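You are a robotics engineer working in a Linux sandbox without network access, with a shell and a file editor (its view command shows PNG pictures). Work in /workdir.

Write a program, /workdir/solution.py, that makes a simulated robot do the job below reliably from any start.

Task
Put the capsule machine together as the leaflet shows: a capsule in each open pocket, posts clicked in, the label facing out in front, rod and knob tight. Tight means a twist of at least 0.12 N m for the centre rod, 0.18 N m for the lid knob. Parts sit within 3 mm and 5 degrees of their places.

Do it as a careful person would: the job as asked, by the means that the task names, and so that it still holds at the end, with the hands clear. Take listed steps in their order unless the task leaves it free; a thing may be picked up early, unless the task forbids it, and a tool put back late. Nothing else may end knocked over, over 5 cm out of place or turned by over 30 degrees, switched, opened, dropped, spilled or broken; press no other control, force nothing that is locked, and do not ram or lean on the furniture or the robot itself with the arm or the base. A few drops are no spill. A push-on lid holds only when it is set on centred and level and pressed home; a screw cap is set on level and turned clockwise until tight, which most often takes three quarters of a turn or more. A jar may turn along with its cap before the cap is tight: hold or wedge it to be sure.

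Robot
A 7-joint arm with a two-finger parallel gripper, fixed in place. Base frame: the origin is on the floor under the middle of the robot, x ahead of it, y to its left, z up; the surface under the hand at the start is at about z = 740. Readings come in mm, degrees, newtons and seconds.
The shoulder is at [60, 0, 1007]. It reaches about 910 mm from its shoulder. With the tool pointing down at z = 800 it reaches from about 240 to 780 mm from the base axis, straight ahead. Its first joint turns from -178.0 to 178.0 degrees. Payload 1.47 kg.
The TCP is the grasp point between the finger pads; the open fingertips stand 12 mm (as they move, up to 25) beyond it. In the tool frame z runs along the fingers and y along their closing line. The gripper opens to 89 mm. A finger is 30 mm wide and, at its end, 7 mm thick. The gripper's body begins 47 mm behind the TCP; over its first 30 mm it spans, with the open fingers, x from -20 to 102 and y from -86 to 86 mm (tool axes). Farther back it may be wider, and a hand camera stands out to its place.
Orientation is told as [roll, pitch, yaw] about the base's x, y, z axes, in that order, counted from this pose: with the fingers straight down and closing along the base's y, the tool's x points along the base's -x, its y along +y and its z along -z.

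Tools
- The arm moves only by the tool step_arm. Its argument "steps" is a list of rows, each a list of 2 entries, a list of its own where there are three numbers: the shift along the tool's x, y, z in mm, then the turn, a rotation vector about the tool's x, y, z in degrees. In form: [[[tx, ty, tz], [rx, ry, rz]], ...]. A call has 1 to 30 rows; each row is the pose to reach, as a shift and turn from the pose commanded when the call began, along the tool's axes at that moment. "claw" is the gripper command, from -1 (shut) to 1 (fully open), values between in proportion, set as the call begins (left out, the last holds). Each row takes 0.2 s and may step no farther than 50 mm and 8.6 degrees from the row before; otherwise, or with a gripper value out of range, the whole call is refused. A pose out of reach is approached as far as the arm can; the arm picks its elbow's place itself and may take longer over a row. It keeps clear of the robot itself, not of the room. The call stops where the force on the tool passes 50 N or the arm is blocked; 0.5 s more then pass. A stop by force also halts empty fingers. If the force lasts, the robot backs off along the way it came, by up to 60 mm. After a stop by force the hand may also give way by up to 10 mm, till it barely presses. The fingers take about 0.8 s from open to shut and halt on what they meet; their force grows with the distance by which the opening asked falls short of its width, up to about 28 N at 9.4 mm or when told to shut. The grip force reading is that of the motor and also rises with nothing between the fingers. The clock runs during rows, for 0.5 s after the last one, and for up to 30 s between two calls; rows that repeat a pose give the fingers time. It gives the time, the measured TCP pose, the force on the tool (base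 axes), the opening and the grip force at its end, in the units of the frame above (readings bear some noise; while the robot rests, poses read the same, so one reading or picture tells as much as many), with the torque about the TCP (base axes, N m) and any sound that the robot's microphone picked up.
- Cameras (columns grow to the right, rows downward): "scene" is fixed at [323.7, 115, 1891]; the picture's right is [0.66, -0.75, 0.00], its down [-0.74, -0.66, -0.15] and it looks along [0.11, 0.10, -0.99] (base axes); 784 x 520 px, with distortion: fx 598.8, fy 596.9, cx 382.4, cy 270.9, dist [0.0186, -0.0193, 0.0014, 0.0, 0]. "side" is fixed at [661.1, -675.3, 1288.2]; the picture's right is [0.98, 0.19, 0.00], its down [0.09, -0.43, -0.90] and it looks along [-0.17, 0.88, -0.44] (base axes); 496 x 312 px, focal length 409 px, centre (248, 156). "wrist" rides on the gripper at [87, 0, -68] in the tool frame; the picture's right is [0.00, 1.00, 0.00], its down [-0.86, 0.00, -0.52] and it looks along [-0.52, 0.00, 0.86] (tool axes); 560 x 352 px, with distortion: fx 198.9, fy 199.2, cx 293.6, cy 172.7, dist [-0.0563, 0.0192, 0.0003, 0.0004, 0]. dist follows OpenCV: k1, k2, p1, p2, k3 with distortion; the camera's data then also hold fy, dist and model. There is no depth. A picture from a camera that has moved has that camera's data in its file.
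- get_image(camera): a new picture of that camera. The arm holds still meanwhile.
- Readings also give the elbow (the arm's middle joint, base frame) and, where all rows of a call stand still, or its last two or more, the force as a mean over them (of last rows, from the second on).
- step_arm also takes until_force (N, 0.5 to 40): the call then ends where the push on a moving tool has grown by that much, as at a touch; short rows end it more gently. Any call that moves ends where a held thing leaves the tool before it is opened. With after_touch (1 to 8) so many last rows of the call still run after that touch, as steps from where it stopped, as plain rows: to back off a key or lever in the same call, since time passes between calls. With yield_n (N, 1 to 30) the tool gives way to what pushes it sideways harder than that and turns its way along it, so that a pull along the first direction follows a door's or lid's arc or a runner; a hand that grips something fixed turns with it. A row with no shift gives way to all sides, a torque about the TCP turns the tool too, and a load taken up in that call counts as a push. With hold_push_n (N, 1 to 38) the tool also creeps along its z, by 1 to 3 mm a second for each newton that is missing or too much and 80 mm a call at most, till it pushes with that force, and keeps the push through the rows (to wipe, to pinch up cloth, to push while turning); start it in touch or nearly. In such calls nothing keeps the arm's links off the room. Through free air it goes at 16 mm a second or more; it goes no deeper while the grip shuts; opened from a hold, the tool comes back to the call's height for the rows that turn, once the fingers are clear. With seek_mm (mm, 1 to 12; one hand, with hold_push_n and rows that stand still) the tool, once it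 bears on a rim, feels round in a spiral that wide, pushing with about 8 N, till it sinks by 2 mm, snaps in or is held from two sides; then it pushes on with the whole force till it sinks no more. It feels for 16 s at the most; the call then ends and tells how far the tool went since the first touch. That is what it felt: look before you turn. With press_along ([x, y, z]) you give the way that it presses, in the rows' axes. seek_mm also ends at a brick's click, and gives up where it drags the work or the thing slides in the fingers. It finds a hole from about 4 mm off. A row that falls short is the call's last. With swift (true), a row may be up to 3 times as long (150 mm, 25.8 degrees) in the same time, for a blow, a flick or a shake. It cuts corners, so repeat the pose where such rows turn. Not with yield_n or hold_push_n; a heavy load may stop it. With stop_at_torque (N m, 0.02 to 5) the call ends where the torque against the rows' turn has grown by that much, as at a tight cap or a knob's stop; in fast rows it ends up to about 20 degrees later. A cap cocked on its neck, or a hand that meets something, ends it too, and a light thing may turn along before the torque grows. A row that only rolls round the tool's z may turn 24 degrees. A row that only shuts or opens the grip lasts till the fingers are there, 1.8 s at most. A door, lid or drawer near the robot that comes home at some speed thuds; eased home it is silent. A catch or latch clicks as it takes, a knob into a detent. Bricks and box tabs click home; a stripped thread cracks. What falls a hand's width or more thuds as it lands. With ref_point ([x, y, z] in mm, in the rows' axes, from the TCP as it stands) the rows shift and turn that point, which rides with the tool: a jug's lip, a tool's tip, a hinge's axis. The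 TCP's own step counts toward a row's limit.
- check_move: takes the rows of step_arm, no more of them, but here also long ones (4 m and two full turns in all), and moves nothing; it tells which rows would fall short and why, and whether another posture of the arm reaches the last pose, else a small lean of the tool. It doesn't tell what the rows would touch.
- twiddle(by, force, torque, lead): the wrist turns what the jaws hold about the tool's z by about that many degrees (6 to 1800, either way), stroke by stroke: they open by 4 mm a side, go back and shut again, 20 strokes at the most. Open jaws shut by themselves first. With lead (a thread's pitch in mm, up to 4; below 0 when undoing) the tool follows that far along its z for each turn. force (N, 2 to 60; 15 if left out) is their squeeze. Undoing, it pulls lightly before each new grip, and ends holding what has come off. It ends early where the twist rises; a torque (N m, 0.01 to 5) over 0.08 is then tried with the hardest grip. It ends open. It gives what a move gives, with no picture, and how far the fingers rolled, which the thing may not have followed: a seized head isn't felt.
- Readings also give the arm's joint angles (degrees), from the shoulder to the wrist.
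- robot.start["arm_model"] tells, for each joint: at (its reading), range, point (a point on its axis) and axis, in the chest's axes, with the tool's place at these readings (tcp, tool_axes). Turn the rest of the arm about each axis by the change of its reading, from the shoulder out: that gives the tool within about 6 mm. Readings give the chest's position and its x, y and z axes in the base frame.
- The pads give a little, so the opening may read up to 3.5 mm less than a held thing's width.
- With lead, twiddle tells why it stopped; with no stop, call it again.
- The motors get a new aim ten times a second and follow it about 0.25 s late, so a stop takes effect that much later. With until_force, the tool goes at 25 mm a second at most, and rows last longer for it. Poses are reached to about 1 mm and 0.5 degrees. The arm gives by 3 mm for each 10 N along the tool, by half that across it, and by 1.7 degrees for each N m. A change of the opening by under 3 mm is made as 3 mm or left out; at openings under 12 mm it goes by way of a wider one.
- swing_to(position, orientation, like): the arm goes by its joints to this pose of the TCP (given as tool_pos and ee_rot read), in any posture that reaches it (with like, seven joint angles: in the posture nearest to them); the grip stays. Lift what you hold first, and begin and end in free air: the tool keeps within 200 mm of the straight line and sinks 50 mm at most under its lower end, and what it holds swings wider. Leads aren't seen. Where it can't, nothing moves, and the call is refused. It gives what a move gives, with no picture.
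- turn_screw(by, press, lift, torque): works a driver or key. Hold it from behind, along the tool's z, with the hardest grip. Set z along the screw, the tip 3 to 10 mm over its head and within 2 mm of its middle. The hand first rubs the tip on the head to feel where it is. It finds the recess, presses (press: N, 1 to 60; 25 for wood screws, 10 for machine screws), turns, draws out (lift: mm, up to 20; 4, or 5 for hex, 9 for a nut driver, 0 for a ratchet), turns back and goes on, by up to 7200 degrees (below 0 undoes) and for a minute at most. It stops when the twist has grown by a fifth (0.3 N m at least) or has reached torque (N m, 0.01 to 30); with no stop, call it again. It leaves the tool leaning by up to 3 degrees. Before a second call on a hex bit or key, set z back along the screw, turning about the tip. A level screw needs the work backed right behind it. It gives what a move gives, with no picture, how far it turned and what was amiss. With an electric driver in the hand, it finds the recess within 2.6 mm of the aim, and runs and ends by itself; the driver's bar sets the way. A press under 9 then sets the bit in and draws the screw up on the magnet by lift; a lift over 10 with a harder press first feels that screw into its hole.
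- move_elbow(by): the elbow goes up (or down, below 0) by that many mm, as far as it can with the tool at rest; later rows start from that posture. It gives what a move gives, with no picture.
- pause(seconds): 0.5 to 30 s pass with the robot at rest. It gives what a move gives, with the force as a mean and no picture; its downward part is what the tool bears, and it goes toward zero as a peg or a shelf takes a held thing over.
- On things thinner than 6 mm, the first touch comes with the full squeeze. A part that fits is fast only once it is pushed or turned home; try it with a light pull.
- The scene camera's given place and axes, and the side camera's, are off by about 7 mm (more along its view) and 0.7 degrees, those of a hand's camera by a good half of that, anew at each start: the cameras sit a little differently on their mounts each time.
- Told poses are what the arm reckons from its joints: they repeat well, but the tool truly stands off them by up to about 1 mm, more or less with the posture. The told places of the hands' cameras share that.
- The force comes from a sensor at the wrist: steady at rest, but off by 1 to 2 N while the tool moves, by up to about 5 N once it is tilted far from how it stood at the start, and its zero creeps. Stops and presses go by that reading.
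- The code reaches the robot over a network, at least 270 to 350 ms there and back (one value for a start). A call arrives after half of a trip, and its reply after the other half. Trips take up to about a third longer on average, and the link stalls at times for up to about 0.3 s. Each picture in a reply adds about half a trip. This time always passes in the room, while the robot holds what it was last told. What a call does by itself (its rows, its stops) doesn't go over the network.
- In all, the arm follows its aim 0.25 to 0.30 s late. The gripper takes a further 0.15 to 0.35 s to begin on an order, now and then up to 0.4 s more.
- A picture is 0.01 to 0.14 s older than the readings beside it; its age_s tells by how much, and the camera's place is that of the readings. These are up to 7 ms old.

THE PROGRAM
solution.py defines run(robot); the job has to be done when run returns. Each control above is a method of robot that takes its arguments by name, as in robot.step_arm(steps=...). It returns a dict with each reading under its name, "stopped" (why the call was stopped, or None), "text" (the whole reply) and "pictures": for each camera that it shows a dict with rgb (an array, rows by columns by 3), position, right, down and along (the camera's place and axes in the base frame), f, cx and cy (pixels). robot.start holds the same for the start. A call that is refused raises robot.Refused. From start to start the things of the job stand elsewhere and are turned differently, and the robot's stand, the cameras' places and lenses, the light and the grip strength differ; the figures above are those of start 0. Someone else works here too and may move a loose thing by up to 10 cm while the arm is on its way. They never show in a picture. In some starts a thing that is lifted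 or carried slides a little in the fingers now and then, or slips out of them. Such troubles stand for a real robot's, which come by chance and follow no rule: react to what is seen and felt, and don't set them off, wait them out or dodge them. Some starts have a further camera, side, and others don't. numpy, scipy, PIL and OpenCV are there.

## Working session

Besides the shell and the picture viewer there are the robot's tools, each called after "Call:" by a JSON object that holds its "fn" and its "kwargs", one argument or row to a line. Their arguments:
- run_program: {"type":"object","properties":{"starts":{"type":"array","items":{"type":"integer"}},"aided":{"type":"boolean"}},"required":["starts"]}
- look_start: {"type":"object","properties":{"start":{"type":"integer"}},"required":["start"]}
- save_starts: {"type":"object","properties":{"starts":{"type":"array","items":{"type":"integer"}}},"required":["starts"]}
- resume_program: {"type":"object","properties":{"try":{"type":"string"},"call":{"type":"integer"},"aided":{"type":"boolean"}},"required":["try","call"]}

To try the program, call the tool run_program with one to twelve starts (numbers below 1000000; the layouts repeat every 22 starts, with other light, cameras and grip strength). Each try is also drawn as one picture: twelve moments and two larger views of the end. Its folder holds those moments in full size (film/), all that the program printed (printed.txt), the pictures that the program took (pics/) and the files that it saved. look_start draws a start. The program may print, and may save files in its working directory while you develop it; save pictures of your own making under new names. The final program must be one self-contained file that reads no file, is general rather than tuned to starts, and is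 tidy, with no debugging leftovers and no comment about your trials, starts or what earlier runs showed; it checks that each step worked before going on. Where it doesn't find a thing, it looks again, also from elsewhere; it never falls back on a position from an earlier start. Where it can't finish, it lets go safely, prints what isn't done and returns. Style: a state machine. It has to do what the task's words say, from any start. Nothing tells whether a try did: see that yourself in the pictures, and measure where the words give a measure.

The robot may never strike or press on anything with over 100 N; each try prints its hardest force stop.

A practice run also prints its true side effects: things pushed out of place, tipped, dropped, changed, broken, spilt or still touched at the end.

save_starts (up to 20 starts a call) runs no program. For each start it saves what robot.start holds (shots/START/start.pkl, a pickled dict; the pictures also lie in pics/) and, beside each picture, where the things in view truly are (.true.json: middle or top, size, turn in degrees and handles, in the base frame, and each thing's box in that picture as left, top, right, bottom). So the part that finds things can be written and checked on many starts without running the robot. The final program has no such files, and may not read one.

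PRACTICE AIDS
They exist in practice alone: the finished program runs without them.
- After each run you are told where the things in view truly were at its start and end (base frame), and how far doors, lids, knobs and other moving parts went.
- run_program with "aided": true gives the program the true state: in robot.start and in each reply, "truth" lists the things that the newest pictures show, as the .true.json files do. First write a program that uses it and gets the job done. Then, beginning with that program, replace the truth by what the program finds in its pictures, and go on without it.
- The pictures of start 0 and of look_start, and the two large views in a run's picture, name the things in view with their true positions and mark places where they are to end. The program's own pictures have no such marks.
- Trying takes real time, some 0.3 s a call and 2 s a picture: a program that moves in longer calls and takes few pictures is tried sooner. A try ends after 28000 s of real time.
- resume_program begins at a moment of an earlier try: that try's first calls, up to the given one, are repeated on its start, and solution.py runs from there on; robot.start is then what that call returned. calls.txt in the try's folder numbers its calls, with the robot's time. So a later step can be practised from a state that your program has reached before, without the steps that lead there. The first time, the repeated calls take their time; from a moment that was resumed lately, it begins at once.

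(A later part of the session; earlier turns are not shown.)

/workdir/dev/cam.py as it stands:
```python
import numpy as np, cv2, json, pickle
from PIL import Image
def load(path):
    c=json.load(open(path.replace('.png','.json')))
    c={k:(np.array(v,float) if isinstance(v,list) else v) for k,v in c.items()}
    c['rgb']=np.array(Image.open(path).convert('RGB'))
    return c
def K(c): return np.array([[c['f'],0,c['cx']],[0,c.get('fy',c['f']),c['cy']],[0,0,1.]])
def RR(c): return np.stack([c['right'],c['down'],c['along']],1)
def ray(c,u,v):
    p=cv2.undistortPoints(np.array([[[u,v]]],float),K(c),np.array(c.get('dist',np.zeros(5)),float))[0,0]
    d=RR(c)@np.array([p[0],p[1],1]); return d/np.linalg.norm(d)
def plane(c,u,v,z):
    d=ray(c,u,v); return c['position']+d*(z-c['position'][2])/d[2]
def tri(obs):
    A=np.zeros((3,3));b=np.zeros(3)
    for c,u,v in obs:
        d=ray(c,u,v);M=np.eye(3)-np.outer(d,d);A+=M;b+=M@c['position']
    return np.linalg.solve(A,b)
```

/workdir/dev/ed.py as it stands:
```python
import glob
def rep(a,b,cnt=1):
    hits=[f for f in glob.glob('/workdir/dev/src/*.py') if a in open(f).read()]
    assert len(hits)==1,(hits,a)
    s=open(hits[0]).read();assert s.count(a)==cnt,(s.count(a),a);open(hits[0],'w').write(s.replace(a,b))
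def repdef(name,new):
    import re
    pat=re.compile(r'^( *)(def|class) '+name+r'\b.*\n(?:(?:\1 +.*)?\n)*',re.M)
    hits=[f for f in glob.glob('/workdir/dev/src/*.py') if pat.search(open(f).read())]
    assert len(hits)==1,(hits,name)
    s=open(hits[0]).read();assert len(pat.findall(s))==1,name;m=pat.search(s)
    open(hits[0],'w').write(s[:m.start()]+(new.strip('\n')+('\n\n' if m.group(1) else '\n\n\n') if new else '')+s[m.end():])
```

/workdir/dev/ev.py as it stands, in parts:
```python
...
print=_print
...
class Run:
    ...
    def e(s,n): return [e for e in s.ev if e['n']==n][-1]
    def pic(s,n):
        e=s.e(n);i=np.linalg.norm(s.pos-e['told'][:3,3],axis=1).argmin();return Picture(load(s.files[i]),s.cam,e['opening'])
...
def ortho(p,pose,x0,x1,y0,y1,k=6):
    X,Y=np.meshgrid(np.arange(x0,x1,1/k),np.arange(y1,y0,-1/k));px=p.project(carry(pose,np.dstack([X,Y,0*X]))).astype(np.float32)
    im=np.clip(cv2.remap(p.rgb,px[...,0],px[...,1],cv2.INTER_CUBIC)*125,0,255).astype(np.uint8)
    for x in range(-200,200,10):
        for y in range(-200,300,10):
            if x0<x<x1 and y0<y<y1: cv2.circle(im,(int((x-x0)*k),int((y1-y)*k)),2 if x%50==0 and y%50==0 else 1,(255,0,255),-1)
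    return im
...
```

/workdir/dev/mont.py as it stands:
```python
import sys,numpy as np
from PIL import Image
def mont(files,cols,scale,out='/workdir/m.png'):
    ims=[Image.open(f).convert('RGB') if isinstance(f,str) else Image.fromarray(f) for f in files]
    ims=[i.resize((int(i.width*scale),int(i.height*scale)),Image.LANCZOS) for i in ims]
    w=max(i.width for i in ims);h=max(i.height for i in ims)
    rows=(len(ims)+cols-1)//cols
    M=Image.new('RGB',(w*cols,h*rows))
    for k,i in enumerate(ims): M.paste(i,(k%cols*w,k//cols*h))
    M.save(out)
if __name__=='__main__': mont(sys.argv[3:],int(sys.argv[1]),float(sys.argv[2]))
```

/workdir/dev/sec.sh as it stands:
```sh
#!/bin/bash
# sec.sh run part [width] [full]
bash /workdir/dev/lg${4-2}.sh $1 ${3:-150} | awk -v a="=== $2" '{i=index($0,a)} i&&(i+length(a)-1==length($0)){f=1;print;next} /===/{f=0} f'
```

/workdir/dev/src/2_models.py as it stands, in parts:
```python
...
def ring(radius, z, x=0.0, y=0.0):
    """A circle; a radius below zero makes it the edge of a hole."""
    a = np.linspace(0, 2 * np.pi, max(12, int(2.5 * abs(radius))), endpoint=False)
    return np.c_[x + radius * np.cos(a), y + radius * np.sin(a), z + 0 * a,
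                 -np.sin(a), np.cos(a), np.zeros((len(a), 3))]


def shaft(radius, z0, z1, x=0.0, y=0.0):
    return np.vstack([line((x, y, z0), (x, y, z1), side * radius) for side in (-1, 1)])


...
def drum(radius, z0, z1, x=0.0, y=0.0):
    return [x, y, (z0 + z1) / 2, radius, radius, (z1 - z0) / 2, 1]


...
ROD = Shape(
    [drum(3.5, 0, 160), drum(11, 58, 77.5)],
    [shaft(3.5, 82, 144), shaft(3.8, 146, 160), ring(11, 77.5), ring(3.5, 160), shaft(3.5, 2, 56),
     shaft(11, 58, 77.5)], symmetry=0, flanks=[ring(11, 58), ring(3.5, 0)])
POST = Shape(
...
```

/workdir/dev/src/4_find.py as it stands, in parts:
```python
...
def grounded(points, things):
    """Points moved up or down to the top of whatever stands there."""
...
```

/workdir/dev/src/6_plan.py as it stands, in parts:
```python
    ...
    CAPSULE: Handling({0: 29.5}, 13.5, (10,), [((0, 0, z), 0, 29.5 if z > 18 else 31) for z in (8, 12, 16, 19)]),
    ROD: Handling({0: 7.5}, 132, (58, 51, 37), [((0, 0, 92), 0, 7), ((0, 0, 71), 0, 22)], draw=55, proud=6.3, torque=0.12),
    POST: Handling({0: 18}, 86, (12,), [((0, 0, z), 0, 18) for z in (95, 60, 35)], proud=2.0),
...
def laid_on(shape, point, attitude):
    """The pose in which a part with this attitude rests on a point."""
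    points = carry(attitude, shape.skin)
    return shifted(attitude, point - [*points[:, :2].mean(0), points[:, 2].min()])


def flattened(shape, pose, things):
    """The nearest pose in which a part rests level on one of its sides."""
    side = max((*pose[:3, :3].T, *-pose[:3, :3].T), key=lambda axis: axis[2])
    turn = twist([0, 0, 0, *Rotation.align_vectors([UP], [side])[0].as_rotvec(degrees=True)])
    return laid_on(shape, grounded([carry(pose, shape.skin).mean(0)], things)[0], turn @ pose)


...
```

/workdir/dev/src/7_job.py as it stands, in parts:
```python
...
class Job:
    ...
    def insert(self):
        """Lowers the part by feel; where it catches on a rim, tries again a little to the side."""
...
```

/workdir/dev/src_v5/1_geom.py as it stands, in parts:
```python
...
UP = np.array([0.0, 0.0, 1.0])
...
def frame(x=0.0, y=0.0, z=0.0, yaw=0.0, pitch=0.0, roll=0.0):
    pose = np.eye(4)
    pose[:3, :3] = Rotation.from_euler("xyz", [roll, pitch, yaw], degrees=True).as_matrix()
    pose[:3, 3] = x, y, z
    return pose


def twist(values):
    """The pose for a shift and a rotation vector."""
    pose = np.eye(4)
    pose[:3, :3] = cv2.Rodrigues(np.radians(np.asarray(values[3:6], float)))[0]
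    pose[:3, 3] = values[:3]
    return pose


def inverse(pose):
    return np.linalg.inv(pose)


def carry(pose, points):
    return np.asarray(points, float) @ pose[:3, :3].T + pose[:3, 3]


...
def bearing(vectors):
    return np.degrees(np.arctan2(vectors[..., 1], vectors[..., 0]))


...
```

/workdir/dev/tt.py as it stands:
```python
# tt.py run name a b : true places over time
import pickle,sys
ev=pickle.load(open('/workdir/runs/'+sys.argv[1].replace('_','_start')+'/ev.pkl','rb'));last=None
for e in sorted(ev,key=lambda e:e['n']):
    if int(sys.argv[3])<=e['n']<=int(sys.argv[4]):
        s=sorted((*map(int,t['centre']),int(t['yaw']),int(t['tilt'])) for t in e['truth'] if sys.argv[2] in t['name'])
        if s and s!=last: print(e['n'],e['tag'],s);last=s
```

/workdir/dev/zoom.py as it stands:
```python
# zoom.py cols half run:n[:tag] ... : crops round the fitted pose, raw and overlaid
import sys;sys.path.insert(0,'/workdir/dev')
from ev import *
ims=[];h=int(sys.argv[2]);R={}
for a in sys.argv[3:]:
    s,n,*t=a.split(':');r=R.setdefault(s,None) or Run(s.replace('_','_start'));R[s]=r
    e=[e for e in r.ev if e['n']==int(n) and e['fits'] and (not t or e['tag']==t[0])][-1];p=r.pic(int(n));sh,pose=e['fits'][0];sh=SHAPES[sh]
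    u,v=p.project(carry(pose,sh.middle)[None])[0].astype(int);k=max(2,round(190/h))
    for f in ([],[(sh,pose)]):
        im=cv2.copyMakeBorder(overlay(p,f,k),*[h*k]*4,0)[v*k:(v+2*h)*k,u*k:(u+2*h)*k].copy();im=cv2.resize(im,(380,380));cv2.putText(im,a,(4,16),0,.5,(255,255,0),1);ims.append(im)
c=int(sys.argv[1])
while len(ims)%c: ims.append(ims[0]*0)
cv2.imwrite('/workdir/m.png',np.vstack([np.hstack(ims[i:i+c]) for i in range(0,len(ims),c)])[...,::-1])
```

View /workdir/m.png

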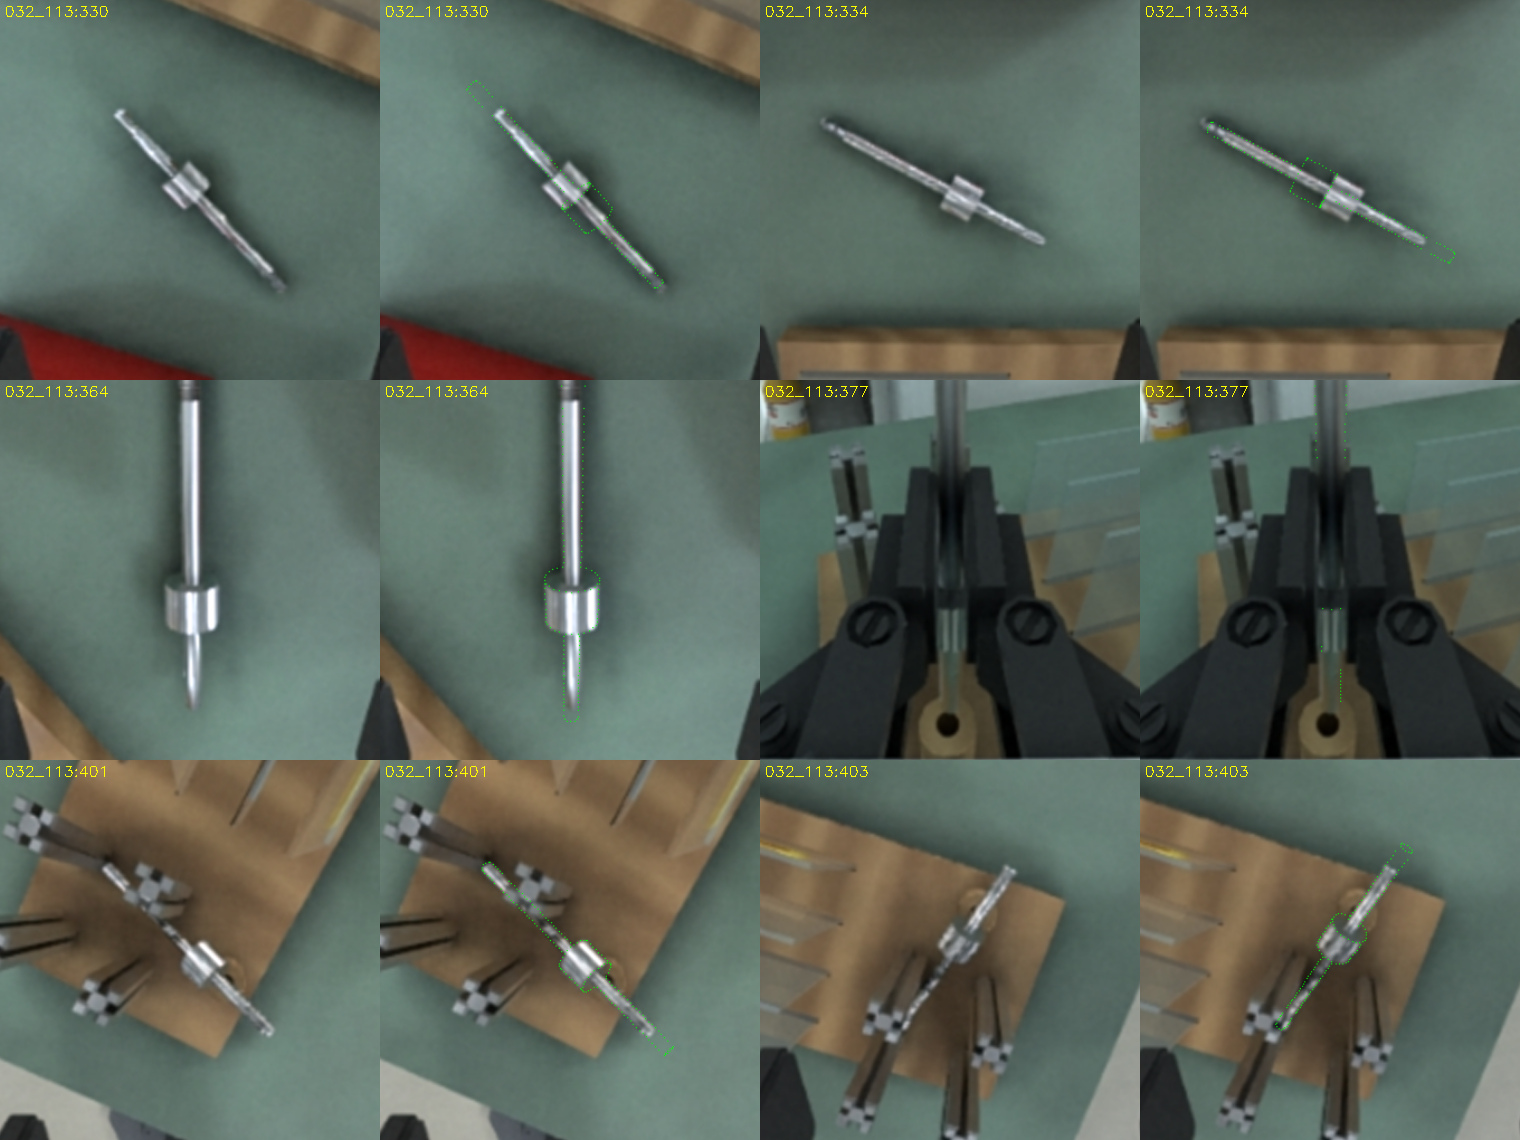

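```bash
cd /workdir; cat > /tmp/a.py <<'E'
import sys;sys.path.insert(0,'/workdir/dev')
from ev import *
r=Run('032_start113');ims=[]
pose=[e for e in r.ev if e['n']==364 and e['fits']][-1]['fits'][0][1]
F=frame(*pose[:2,3],751,bearing(pose[:3,2]))
for n in (356,358,360,362,364):
    p=r.pic(n);ims.append(ortho(p,F,-10,175,-16,16,8));print(n,carry(inverse(F),p.pose[:3,3]))
mont(ims,1,1)
E
python3 /tmp/a.py;  bash dev/sec.sh 032_start125 "centre rod" 170 | grep -v machine| head -50; bash dev/sec.sh 032_start116 "centre rod" 170 | grep -v machine| head -20
```

```text
356 [ 31.33  11.8  258.69]
358 [ 93.18  39.04 258.5 ]
360 [109.42 -26.2  258.1 ]
362 [109.96  71.1  155.85]
364 [163.74   1.16 156.15]
334@833 === centre rod
334@833 plan grip [0 0 156.8 / 0 0 0] pinch [ . 11.] 
338@841 close q .81 change [0 -.7 0 / 0 0 0] at [305.5 472.7 748 / 0 0 -111.8]
342@850 FORCED rise
342@850 grip w 7.8 F [.2, .2, -.2] miss [ .1 -.2  .6]
343@852 lifted F [.4, .2, -1.5]
344@853 DROP up 155 side 0
345@855   ! step_arm heard: thud
centre rod: it slipped out of the fingers
361@882 search .15 .56 .57 [330.2 457.1 754.3 / 5.6 12.2 -174.4]
361@882 confirm .51 [297.9 475.5 912.1 / 172.6 -10.1 5.4]
centre rod: what looked like it is something else
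373@921 search .41 .54 .53 [304.2 453.8 765.9 / -10.3 -8.9 -33.7]
373@921 confirm .48 [293.1 483.9 918.9 / -172.8 11.1 146.5]
centre rod: what looked like it is something else
385@960 search .17 .51 .48 [294.6 481.1 929.4 / 179.2 -2.3 -83.7]
385@960 confirm .53 [295.5 480.3 927.5 / -178.4 .9 96.2]
centre rod: what looked like it is something else
397@1000 search .18 .55 .49 [325.1 453.7 754.8 / 2.2 -22.5 -48.6]
397@1000 confirm .55 [325.2 453.5 754.4 / 2.2 -22.3 -48.6]
397@1000 plan grip [0 0 156.8 / 0 0 0] pinch [ . 11.] 
401@1020 close q .56 change [-2.3 -1.6 1.8 / -1.3 2.1 0] at [323.8 456.5 755.1 / 18.2 -9 -104]
401@1020 plan grip [0 0 156.8 / 0 0 0] pinch [ . 11.] 
centre rod: the fingers shut to 0 mm instead of 7.5 mm
420@1055 search .75 [306 472.1 748 / 0 0 38.2]
420@1055 confirm .68 [305.7 472.7 748 / 0 0 38.2]
420@1055 plan grip [0 0 156.8 / 0 0 0] pinch [ . 11.] 
424@1064 close q .81 change [0 0 0 / 0 0 0] at [305.8 472.8 748 / 0 0 -111.9]
428@1073 grip w 7.8 F [.2, .5, -.3] miss [ .1 -.4  .4]
429@1075 lifted F [.5, .2, -1.8]
433@1082 inhand q .39 [.4 -.1 .3 / 0 0 0] slid q .53 [0 -.2 -2.4 / -.1 -1.9 0] w 7.8
438@1102 settled -11.5 fit [4.9 -.4 -2.3 / -.1 -1.9 0]
443@1112 inhand q .41 [-.1 0 -.1 / 0 0 0] slid q .52 [.1 0 .5 / 0 3.1 0] w 7.8
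445@1119 sunk [-1.3 .4 49 / .2 .3 .1] F [.8, .6, -.2]
447@1122 sunk [1.4 -.4 48.5 / -.3 0 .1] F [.9, .6, -.2]
   ...(25) 493@1196 sunk [-2 .8 48.2 / -.1 0 -.2] F [.9, .6, -.4]
centre rod: it does not go in
498@1215 settled -3 fit [-7.1 0 .7 / 0 3.1 0]
503@1226 inhand q .30 [-.1 -.1 -.1 / 0 0 0] slid q .55 [-9 -.2 .3 / 0 -5.5 0] w 7.8
505@1234 sunk [-2.7 .5 22 / .1 .3 -.4] F [2.2, 1.1, -1.8]
509@1239 placed q .92 [-.9 -.1 6.3 / 0 0 0]
512@1246 top 7.6 F [.2, .4, .3] lean 0
519@1318 twiddle 971.7 fingers rolled: 900 | strokes: 7
520@1379 twiddle 969.3 fingers rolled: 900 | strokes: 7
521@1431   ! twiddle fingers rolled: 513 | strokes: 6 | stopped: it turns too hard, or the strokes slip, at about .12 N m
521@1431 twiddle 967.9 fingers rolled: 513 | strokes: 6 | stopped: it turns too hard, or the strokes slip, at about .12 N m
528@1445 top .2 F [0, .2, 0] lean 0
541@1471 torques [0, .11, .13, .17, .2, .19] zero .13 .19 -> .13
centre rod: it is not tight yet
555@1495 placed q .72 [-.9 .1 0 / 0 0 0]
243@576 === centre rod
243@576 plan grip [0 0 156.8 / 0 0 0] pinch [ . 11.] 
247@583 close q .77 change [.4 0 0 / 0 0 0] at [373.5 69.2 748 / 0 0 -167.3]
251@593 FORCED rise
251@593 grip w 7.1 F [-.5, .6, .4] miss [-.1  .6 -.2]
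252@595 DROP up 55 side 0
centre rod: it slipped out of the fingers
269@626 search .58 .43 .36 [373.4 68 748 / 0 0 -2]
269@626 confirm .65 [372.6 67.6 748 / 0 0 -2]
269@626 plan grip [0 0 156.8 / 0 0 0] pinch [ . 11.] 
273@651 close q .74 change [-.1 -.8 0 / 0 0 0] at [373 68 748 / 0 0 -167.1]
277@660 grip w 7.1 F [-.2, .3, .8] miss [.  .1 .2]
278@663 lifted F [-.2, 0, -.8]
282@671 inhand q .62 [.1 -.3 .1 / -.1 0 0] slid q .50 [0 -.2 .7 / -.1 0 0] w 7.1
285@682 sunk [.3 -.6 6.6 / 0 -.1 .3] F [-.4, .9, 1.2]
286@741 twiddle 971.7 fingers rolled: 900 | strokes: 7
287@802 twiddle 967.7 fingers rolled: 900 | strokes: 7
288@863   ! twiddle fingers rolled: 711 | strokes: 7 | stopped: the twist at the wrist rose to the torque asked for
288@863 twiddle 965.7 fingers rolled: 711 | strokes: 7 | stopped: the twist at the wrist rose to the torque asked for
295@876 top .2 F [-.4, .4, 1] lean 0
```

View /workdir/m.png

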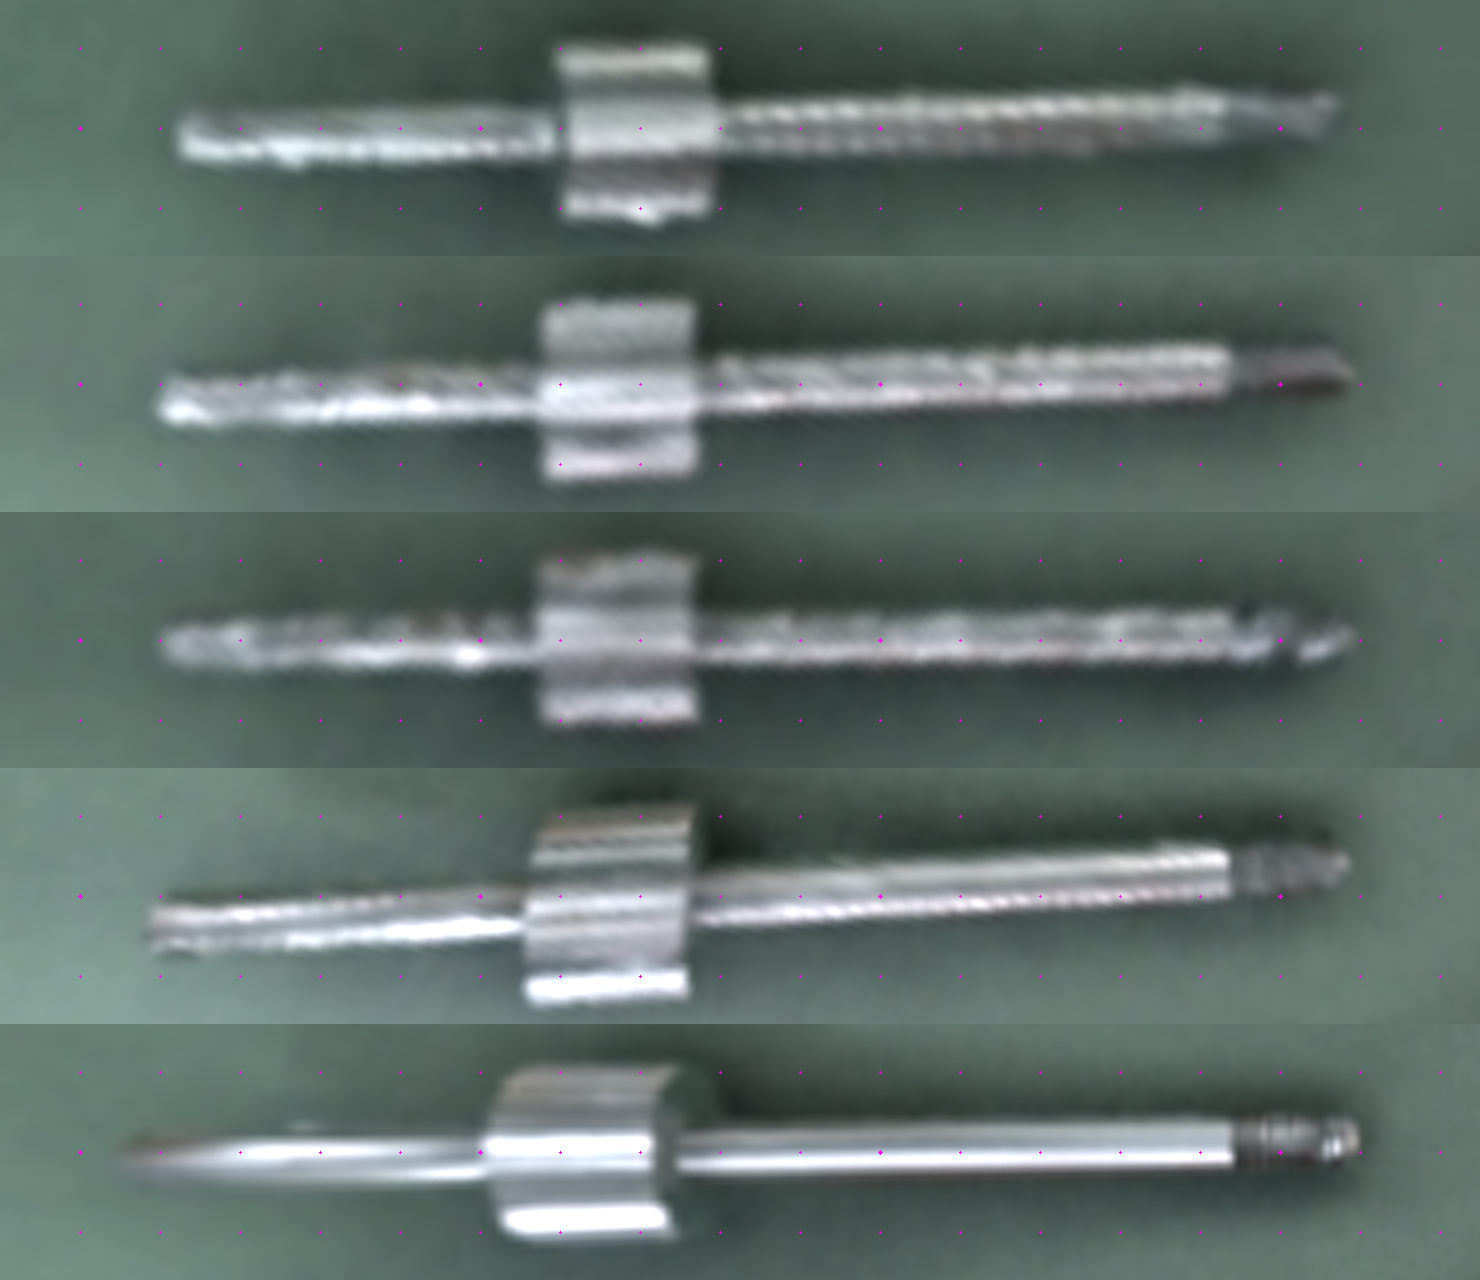

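```bash
cd /workdir; cat > /tmp/e.py <<'E'
import sys;sys.path.insert(0,'/workdir/dev')
from ed import *
rep('[drum(3.5, 0, 160), drum(11, 58, 77.5)]','[drum(3.5, 12.5, 160), drum(11, 58, 77.5)]')
rep('shaft(3.5, 2, 56)','shaft(3.5, 13, 56)')
rep('flanks=[ring(11, 58), ring(3.5, 0)]','flanks=[ring(11, 58), ring(3.5, 12.5), ring(3.5, 144)]')
rep('132, (58, 51, 37), [((0, 0, 92), 0, 7), ((0, 0, 71), 0, 22)], draw=55, proud=6.3, torque=0.12),','''132, (52, 45, 37), [((0, 0, 92), 0, 7), ((0, 0, 71), 0, 22)],
                  draw=44, proud=6.3, torque=0.12),''')
rep('''    turn = twist([0, 0, 0, *Rotation.align_vectors([UP], [side])[0].as_rotvec(degrees=True)])
    return laid_on(shape, grounded([carry(pose, shape.skin).mean(0)], things)[0], turn @ pose)''','''    attitude = twist([0, 0, 0, *Rotation.align_vectors([UP], [side])[0].as_rotvec(degrees=True)]) @ pose
    if shape is ROD:    # it rests on its collar and its longer end
        attitude = frame(yaw=bearing(pose[:3, 2]), pitch=95.3)
    return laid_on(shape, grounded([carry(pose, shape.skin).mean(0)], things)[0], attitude)''')
E
python3 /tmp/e.py; bash dev/sec.sh 032_start115 "lid knob" 150 | grep -v machine| head -24;bash dev/sec.sh 032_start125 "lid knob" 150 | grep -v machine| head -34; python3 dev/zoom.py 4 70 032_125:359 032_125:361 032_125:401 032_125:420
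```

```text
947@2306 === lid knob
953@2319 tip q .88 [-.3 .8 -.1 / 0 0 0]
953@2319 plan grip [0 0 28.8 / 0 0 0] pinch [ . 16.] 
956@2327 close q .77 change [.7 -.4 0 / 0 0 0] at [353.9 -396.9 740 / 0 0 120]
960@2335 FORCED transit
960@2335 grip w 27.6 F [0, 0, -.5] miss [-.3  .   .1]
961@2337 lifted F [-.1, -.1, -1.4]
963@2342 DROP up 275 side 168
964@2344   ! step_arm heard: thud
lid knob: it slipped out of the fingers
983@2376 placed q .11 [.1 .6 2.2 / 0 0 0]
983@2376 search .52 .60 .42 [410.7 -288.1 752.2 / 35.2 56.6 160.2]
993@2418 confirm .49 [393 -266.3 754 / 46.6 90 0]
lid knob: what looked like it is something else
1009@2454 search .34 .52 .61 [499.9 511.2 754 / 90 -14.5 -89.3]
lid knob: there is no free way for the arm
1034@2533 search .37 .40 .36 [403.5 -278.9 740 / 0 0 0]
1047@2582 confirm .45 [395.2 -267.8 754 / 55.9 90 0]
lid knob: what looked like it is something else
1064@2628 search .23 .30 .50 [190.1 201.6 754 / 90 65.2 -168.6]
1075@2674 confirm .23 [174.6 196.6 761.2 / -180 88.5 -138.9]
lid knob: what looked like it is something else
1095@2732 search .31 .36 .47 [913.4 -407.1 760.1 / 78 -62.6 12.4]
1106@2782 confirm .26 [927.7 -412.3 762.3 / -180 0 -180]
1306@3258 === lid knob
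1312@3269 tip q .70 [-.5 .3 -.6 / 0 0 0]
1312@3269 plan grip [-.2 0 30 / 0 -5 0] pinch [ 1. 16.] 
1315@3283 close q .79 change [-.2 .2 0 / 0 0 0] at [594.1 99.3 740 / 0 0 165]
1321@3298 FORCED rise
1321@3298 grip w 27.9 F [.1, .1, -.9] miss [.4 .4 .2]
1322@3300 lifted F [.1, .7, -1.6]
1323@3301 DROP up 150 side 0
1324@3303   ! step_arm heard: thud
lid knob: it slipped out of the fingers
1346@3346 search .46 .56 .73 [745.8 728 754 / -90 90 -155.2]
1354@3372 confirm .35 [745.6 716.4 754 / 90 -90 14]
lid knob: what looked like it is something else
1370@3418 search .48 .54 .61 [731.7 365.7 750.6 / 58.1 -4.5 147.3]
1380@3461 confirm .48 [727.6 366.3 754 / -36.4 90 0]
lid knob: what looked like it is something else
1397@3498 search .45 .55 .44 [598.2 26 749.6 / -34.1 -2 56.8]
1409@3538 confirm .60 [591.4 31.2 740 / 0 0 0]
1409@3538 plan grip [0 0 28.8 / 0 0 0] pinch [ . 16.] 
1412@3552 close q .54 change [.8 -1 0 / 0 0 0] at [590.6 32.2 740 / 0 0 180]
lid knob: the fingers shut to 22 mm instead of 28 mm
1436@3602 search .44 .56 .58 [591.5 19.9 754.3 / 96.4 35.2 -179.8]
1436@3602 confirm .54 [601 30.9 752.6 / 180 89.3 -2.7]
1436@3602 plan grip [18.8 0 24 / 0 90 0] pinch [-9. 19.] 
1444@3650 close q .58 change [1.4 -1.8 -6.1 / 3.8 .7 0] at [607 28.9 754 / -90 -90 91.2]
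1444@3650 plan grip [18.8 0 24 / 0 90 0] pinch [-9. 19.] 
lid knob: the fingers shut to 22 mm instead of 28 mm
1470@3715 search .55 .55 .54 [602.1 26.9 754 / 90 -75 -89]
1470@3715 confirm .58 [593.3 15.4 760.1 / 180 82.7 -89.4]
1470@3715 plan grip [18.8 0 24 / 0 90 0] pinch [-9. 19.] 
1476@3756 close q .49 change [-6.1 2.4 -2.8 / 7.5 5.5 .7] at [594.2 11.7 754 / -90 -74.3 6.4]
1476@3756 plan grip [18.8 0 24 / 0 90 0] pinch [-9. 19.] 
1480@3770 grip w 27.9 F [-.3, .6, -.1] miss [-.   .1  . ]
1481@3771 lifted F [-.1, .3, -1]
```

View /workdir/m.png

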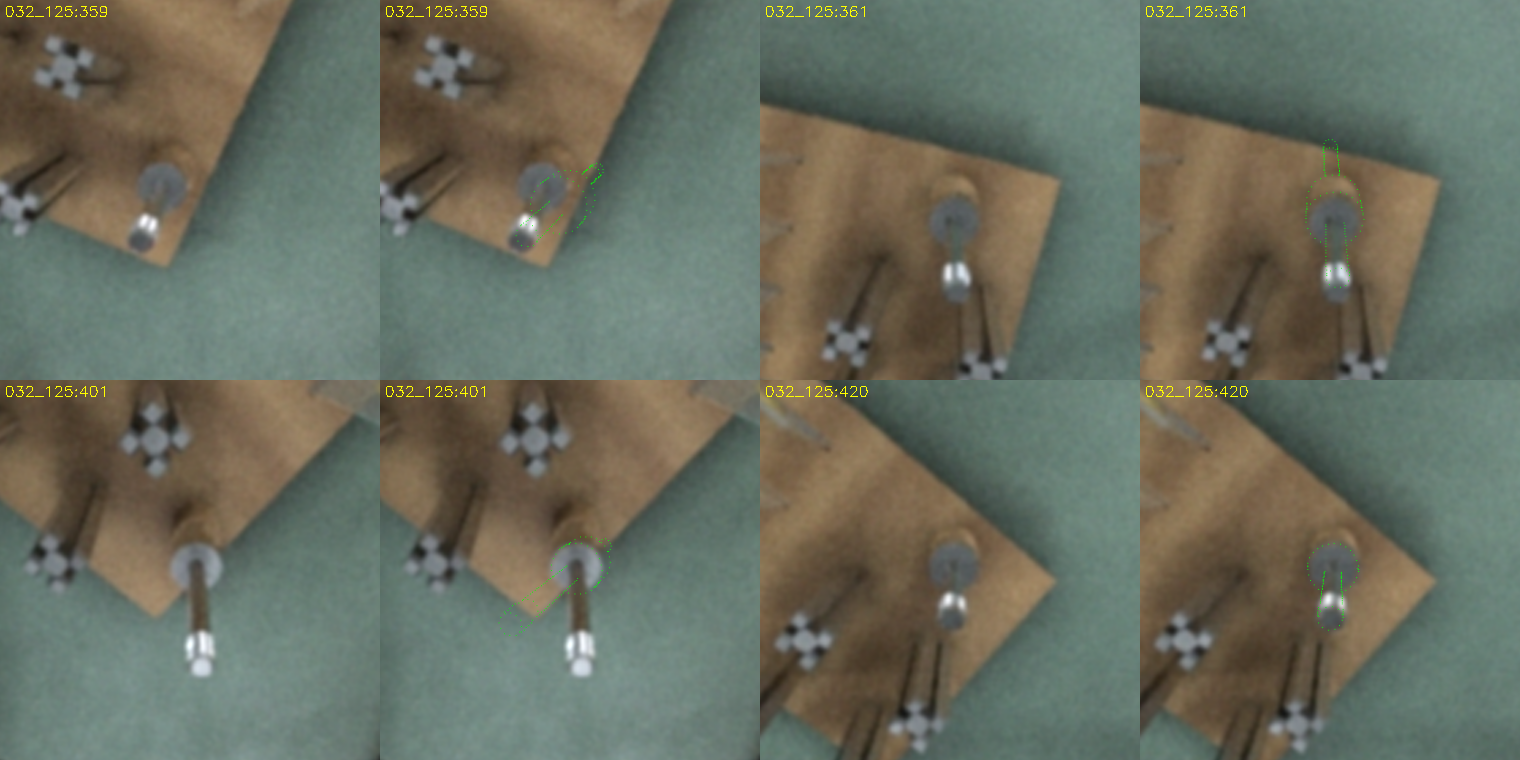

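```bash
cd /workdir; python3 dev/tt.py 032_115 knob 900 1300; for s in 115 125 124 121; do ls runs/032_start$s | grep -E "o(9[5-9].|1...)_(confirm|close)" | sed 's/.jpg//' | tr '\n' ' '; echo; done; bash dev/sec.sh 032_start124 "lid knob" 150 | grep -v machine| sed -n 8,20p; bash dev/sec.sh 032_start121 "lid knob" 150 | grep -v machine| sed -n 8,34p
```

```text
o1039_confirm o1043_confirm o1047_confirm o1068_confirm o1070_confirm o1075_confirm o1100_confirm o1104_confirm o1106_confirm o1128_confirm o1132_confirm o1136_confirm o1153_confirm o1155_confirm o1158_confirm o1182_confirm o1186_confirm o1188_confirm o1209_confirm o1213_confirm o1215_confirm o956_close o987_confirm o989_confirm o993_confirm 
o1007_close o1009_close o1037_confirm o1039_confirm o1041_confirm o1059_confirm o1063_confirm o1067_confirm o1084_confirm o1086_confirm o1088_confirm o1130_close o1132_close o1154_confirm o1158_confirm o1162_confirm o1179_confirm o1183_confirm o1185_confirm o1202_confirm o1204_confirm o1206_confirm o1246_close o1255_close o1276_confirm o1278_confirm o1280_confirm o1282_close o1291_close o1315_close o1350_confirm o1352_confirm o1354_confirm o1374_confirm o1378_confirm o1380_confirm o1401_confirm o1405_confirm o1409_confirm o1412_close o1430_confirm o1434_confirm o1436_confirm o1440_close o1444_close o1462_confirm o1466_confirm o1470_confirm o1472_close o1476_close o960_confirm o962_confirm o964_confirm 
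o1000_confirm o1002_close o1004_close o1018_confirm o1020_confirm o1022_confirm o1024_close o1026_close o1040_confirm o1042_confirm o1044_confirm o1046_close o1048_close o1062_confirm o1064_confirm o1066_confirm o1068_close o1070_close o1084_confirm o1086_confirm o1088_confirm o1090_close o1092_close o1106_confirm o1108_confirm o1110_confirm o1112_close o1114_close o1128_confirm o1130_confirm o1132_confirm o1134_close o1136_close o1144_close o1146_close o1172_close o1181_close o1205_close o1226_confirm o1228_confirm o1230_confirm o1232_close o1234_close o952_confirm o954_confirm o956_confirm o958_close o960_close o974_confirm o976_confirm o978_confirm o980_close o982_close o996_confirm o998_confirm 
o1029_confirm o1031_confirm o1033_confirm o1035_close o1037_close o1064_close o1073_close o1097_close o1118_confirm o1120_confirm o1122_confirm o1124_close o1162_confirm o1164_confirm o1166_confirm o1168_close o1170_close o970_confirm o972_confirm o974_confirm o991_confirm o993_confirm o995_confirm 
1212@2701 DROP up 276 side 174
lid knob: it slipped out of the fingers
1230@2731 placed q .33 [.7 -.1 4.4 / 0 0 0]
1230@2731 search .37 .86 [416 -317.4 944.8 / 2.3 .4 -29.7]
1230@2731 confirm .85 [415.8 -318.3 945.2 / -.5 -.1 -29.7]
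1230@2731 plan grip [0 0 28.8 / 0 0 0] pinch [ . 16.] 
1234@2754 close q .79 change [-1.1 -1.5 .4 / -4.3 3.1 -.2] at [417.6 -318 945.6 / -3.9 3.3 135.1]
1234@2754 plan grip [0 0 28.8 / 0 0 0] pinch [ . 16.] 
1238@2766 grip w 27.9 F [.4, 1, 1.5] miss [.3 .  .6]
1239@2768 lifted F [.2, .6, .2]
1241@2769 inhand q .52 [.1 -.1 .1 / 0 0 0] slid q .46 [.1 .1 .4 / 0 0 0] w 27.9
1243@2775 sunk [-.6 0 4.8 / -.1 0 0] F [.7, .7, 1.8]
1244@2837 twiddle 988.7 fingers rolled: 900 | strokes: 7
1103@2826 DROP up 150 side 0
1104@2828   ! step_arm heard: thud
lid knob: it slipped out of the fingers
1122@2860 search .61 .60 .59 [587.8 36.1 740 / 0 0 0]
1122@2860 confirm .64 [587.7 36 740 / 0 0 0]
1122@2860 plan grip [0 0 28.8 / 0 0 0] pinch [ . 16.] 
1124@2885 close q .92 change [.2 .2 0 / 0 0 0] at [587.5 35.8 740 / 0 0 -180]
1128@2893 grip w 27.5 F [-.9, -.2, -.8] miss [-.   .3 -.1]
1129@2895 lifted F [-.6, -.5, -1.6]
1133@2903 inhand q .77 [0 .3 .1 / 0 0 0] slid q .60 [0 .4 .2 / 0 0 0] w 27.5
1135@2909 sunk [-.2 0 4.5 / 0 0 .1] F [-.8, -.3, -.3]
1136@2922   ! twiddle fingers rolled: 26 | strokes: 2 | stopped: the twist at the wrist rose to the torque asked for
1136@2922 twiddle 992 fingers rolled: 26 | strokes: 2 | stopped: the twist at the wrist rose to the torque asked for
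1144@2937 top 3.3 F [-.7, -.5, 0] lean 0
1151@2957   ! twiddle fingers rolled: -160 | strokes: 2 | stopped: it has come off its thread and is still held
lid knob: it does not screw down
1166@2984 search .73 .80 [549.1 321.1 963.5 / -.3 3.4 83.5]
1166@2984 confirm .77 [549.5 322.5 963.7 / -1.1 -1.1 83.6]
1166@2984 plan grip [0 0 28.8 / 0 0 0] pinch [ . 16.] 
1170@3002 close q .89 change [-.7 .7 0 / 1.3 .8 0] at [550.5 322.4 963.8 / 1.4 2.4 -141.4]
1174@3010 grip w 27.5 F [-1.1, .2, -.7] miss [-.3  .4  .1]
1175@3012 lifted F [-.5, -.5, -1.4]
1177@3013 inhand q .75 [0 .1 -.1 / 0 0 0] slid q .71 [.1 0 -.4 / 0 0 0] w 27.5
1179@3018 sunk [-.8 -.1 5.4 / -.1 .2 .2] F [-.5, -.6, -.6]
1180@3080 twiddle 991.6 fingers rolled: 900 | strokes: 7
1181@3106   ! twiddle fingers rolled: 198 | strokes: 4 | stopped: the twist at the wrist rose to the torque asked for
1181@3106 twiddle 991.1 fingers rolled: 198 | strokes: 4 | stopped: the twist at the wrist rose to the torque asked for
```

```bash
cd /workdir; python3 dev/zoom.py 4 32 032_115:989 032_115:993 032_115:1043 032_115:1047 032_125:1405 032_125:1412 032_125:1440 032_125:1476
```

```text
(no output)
```

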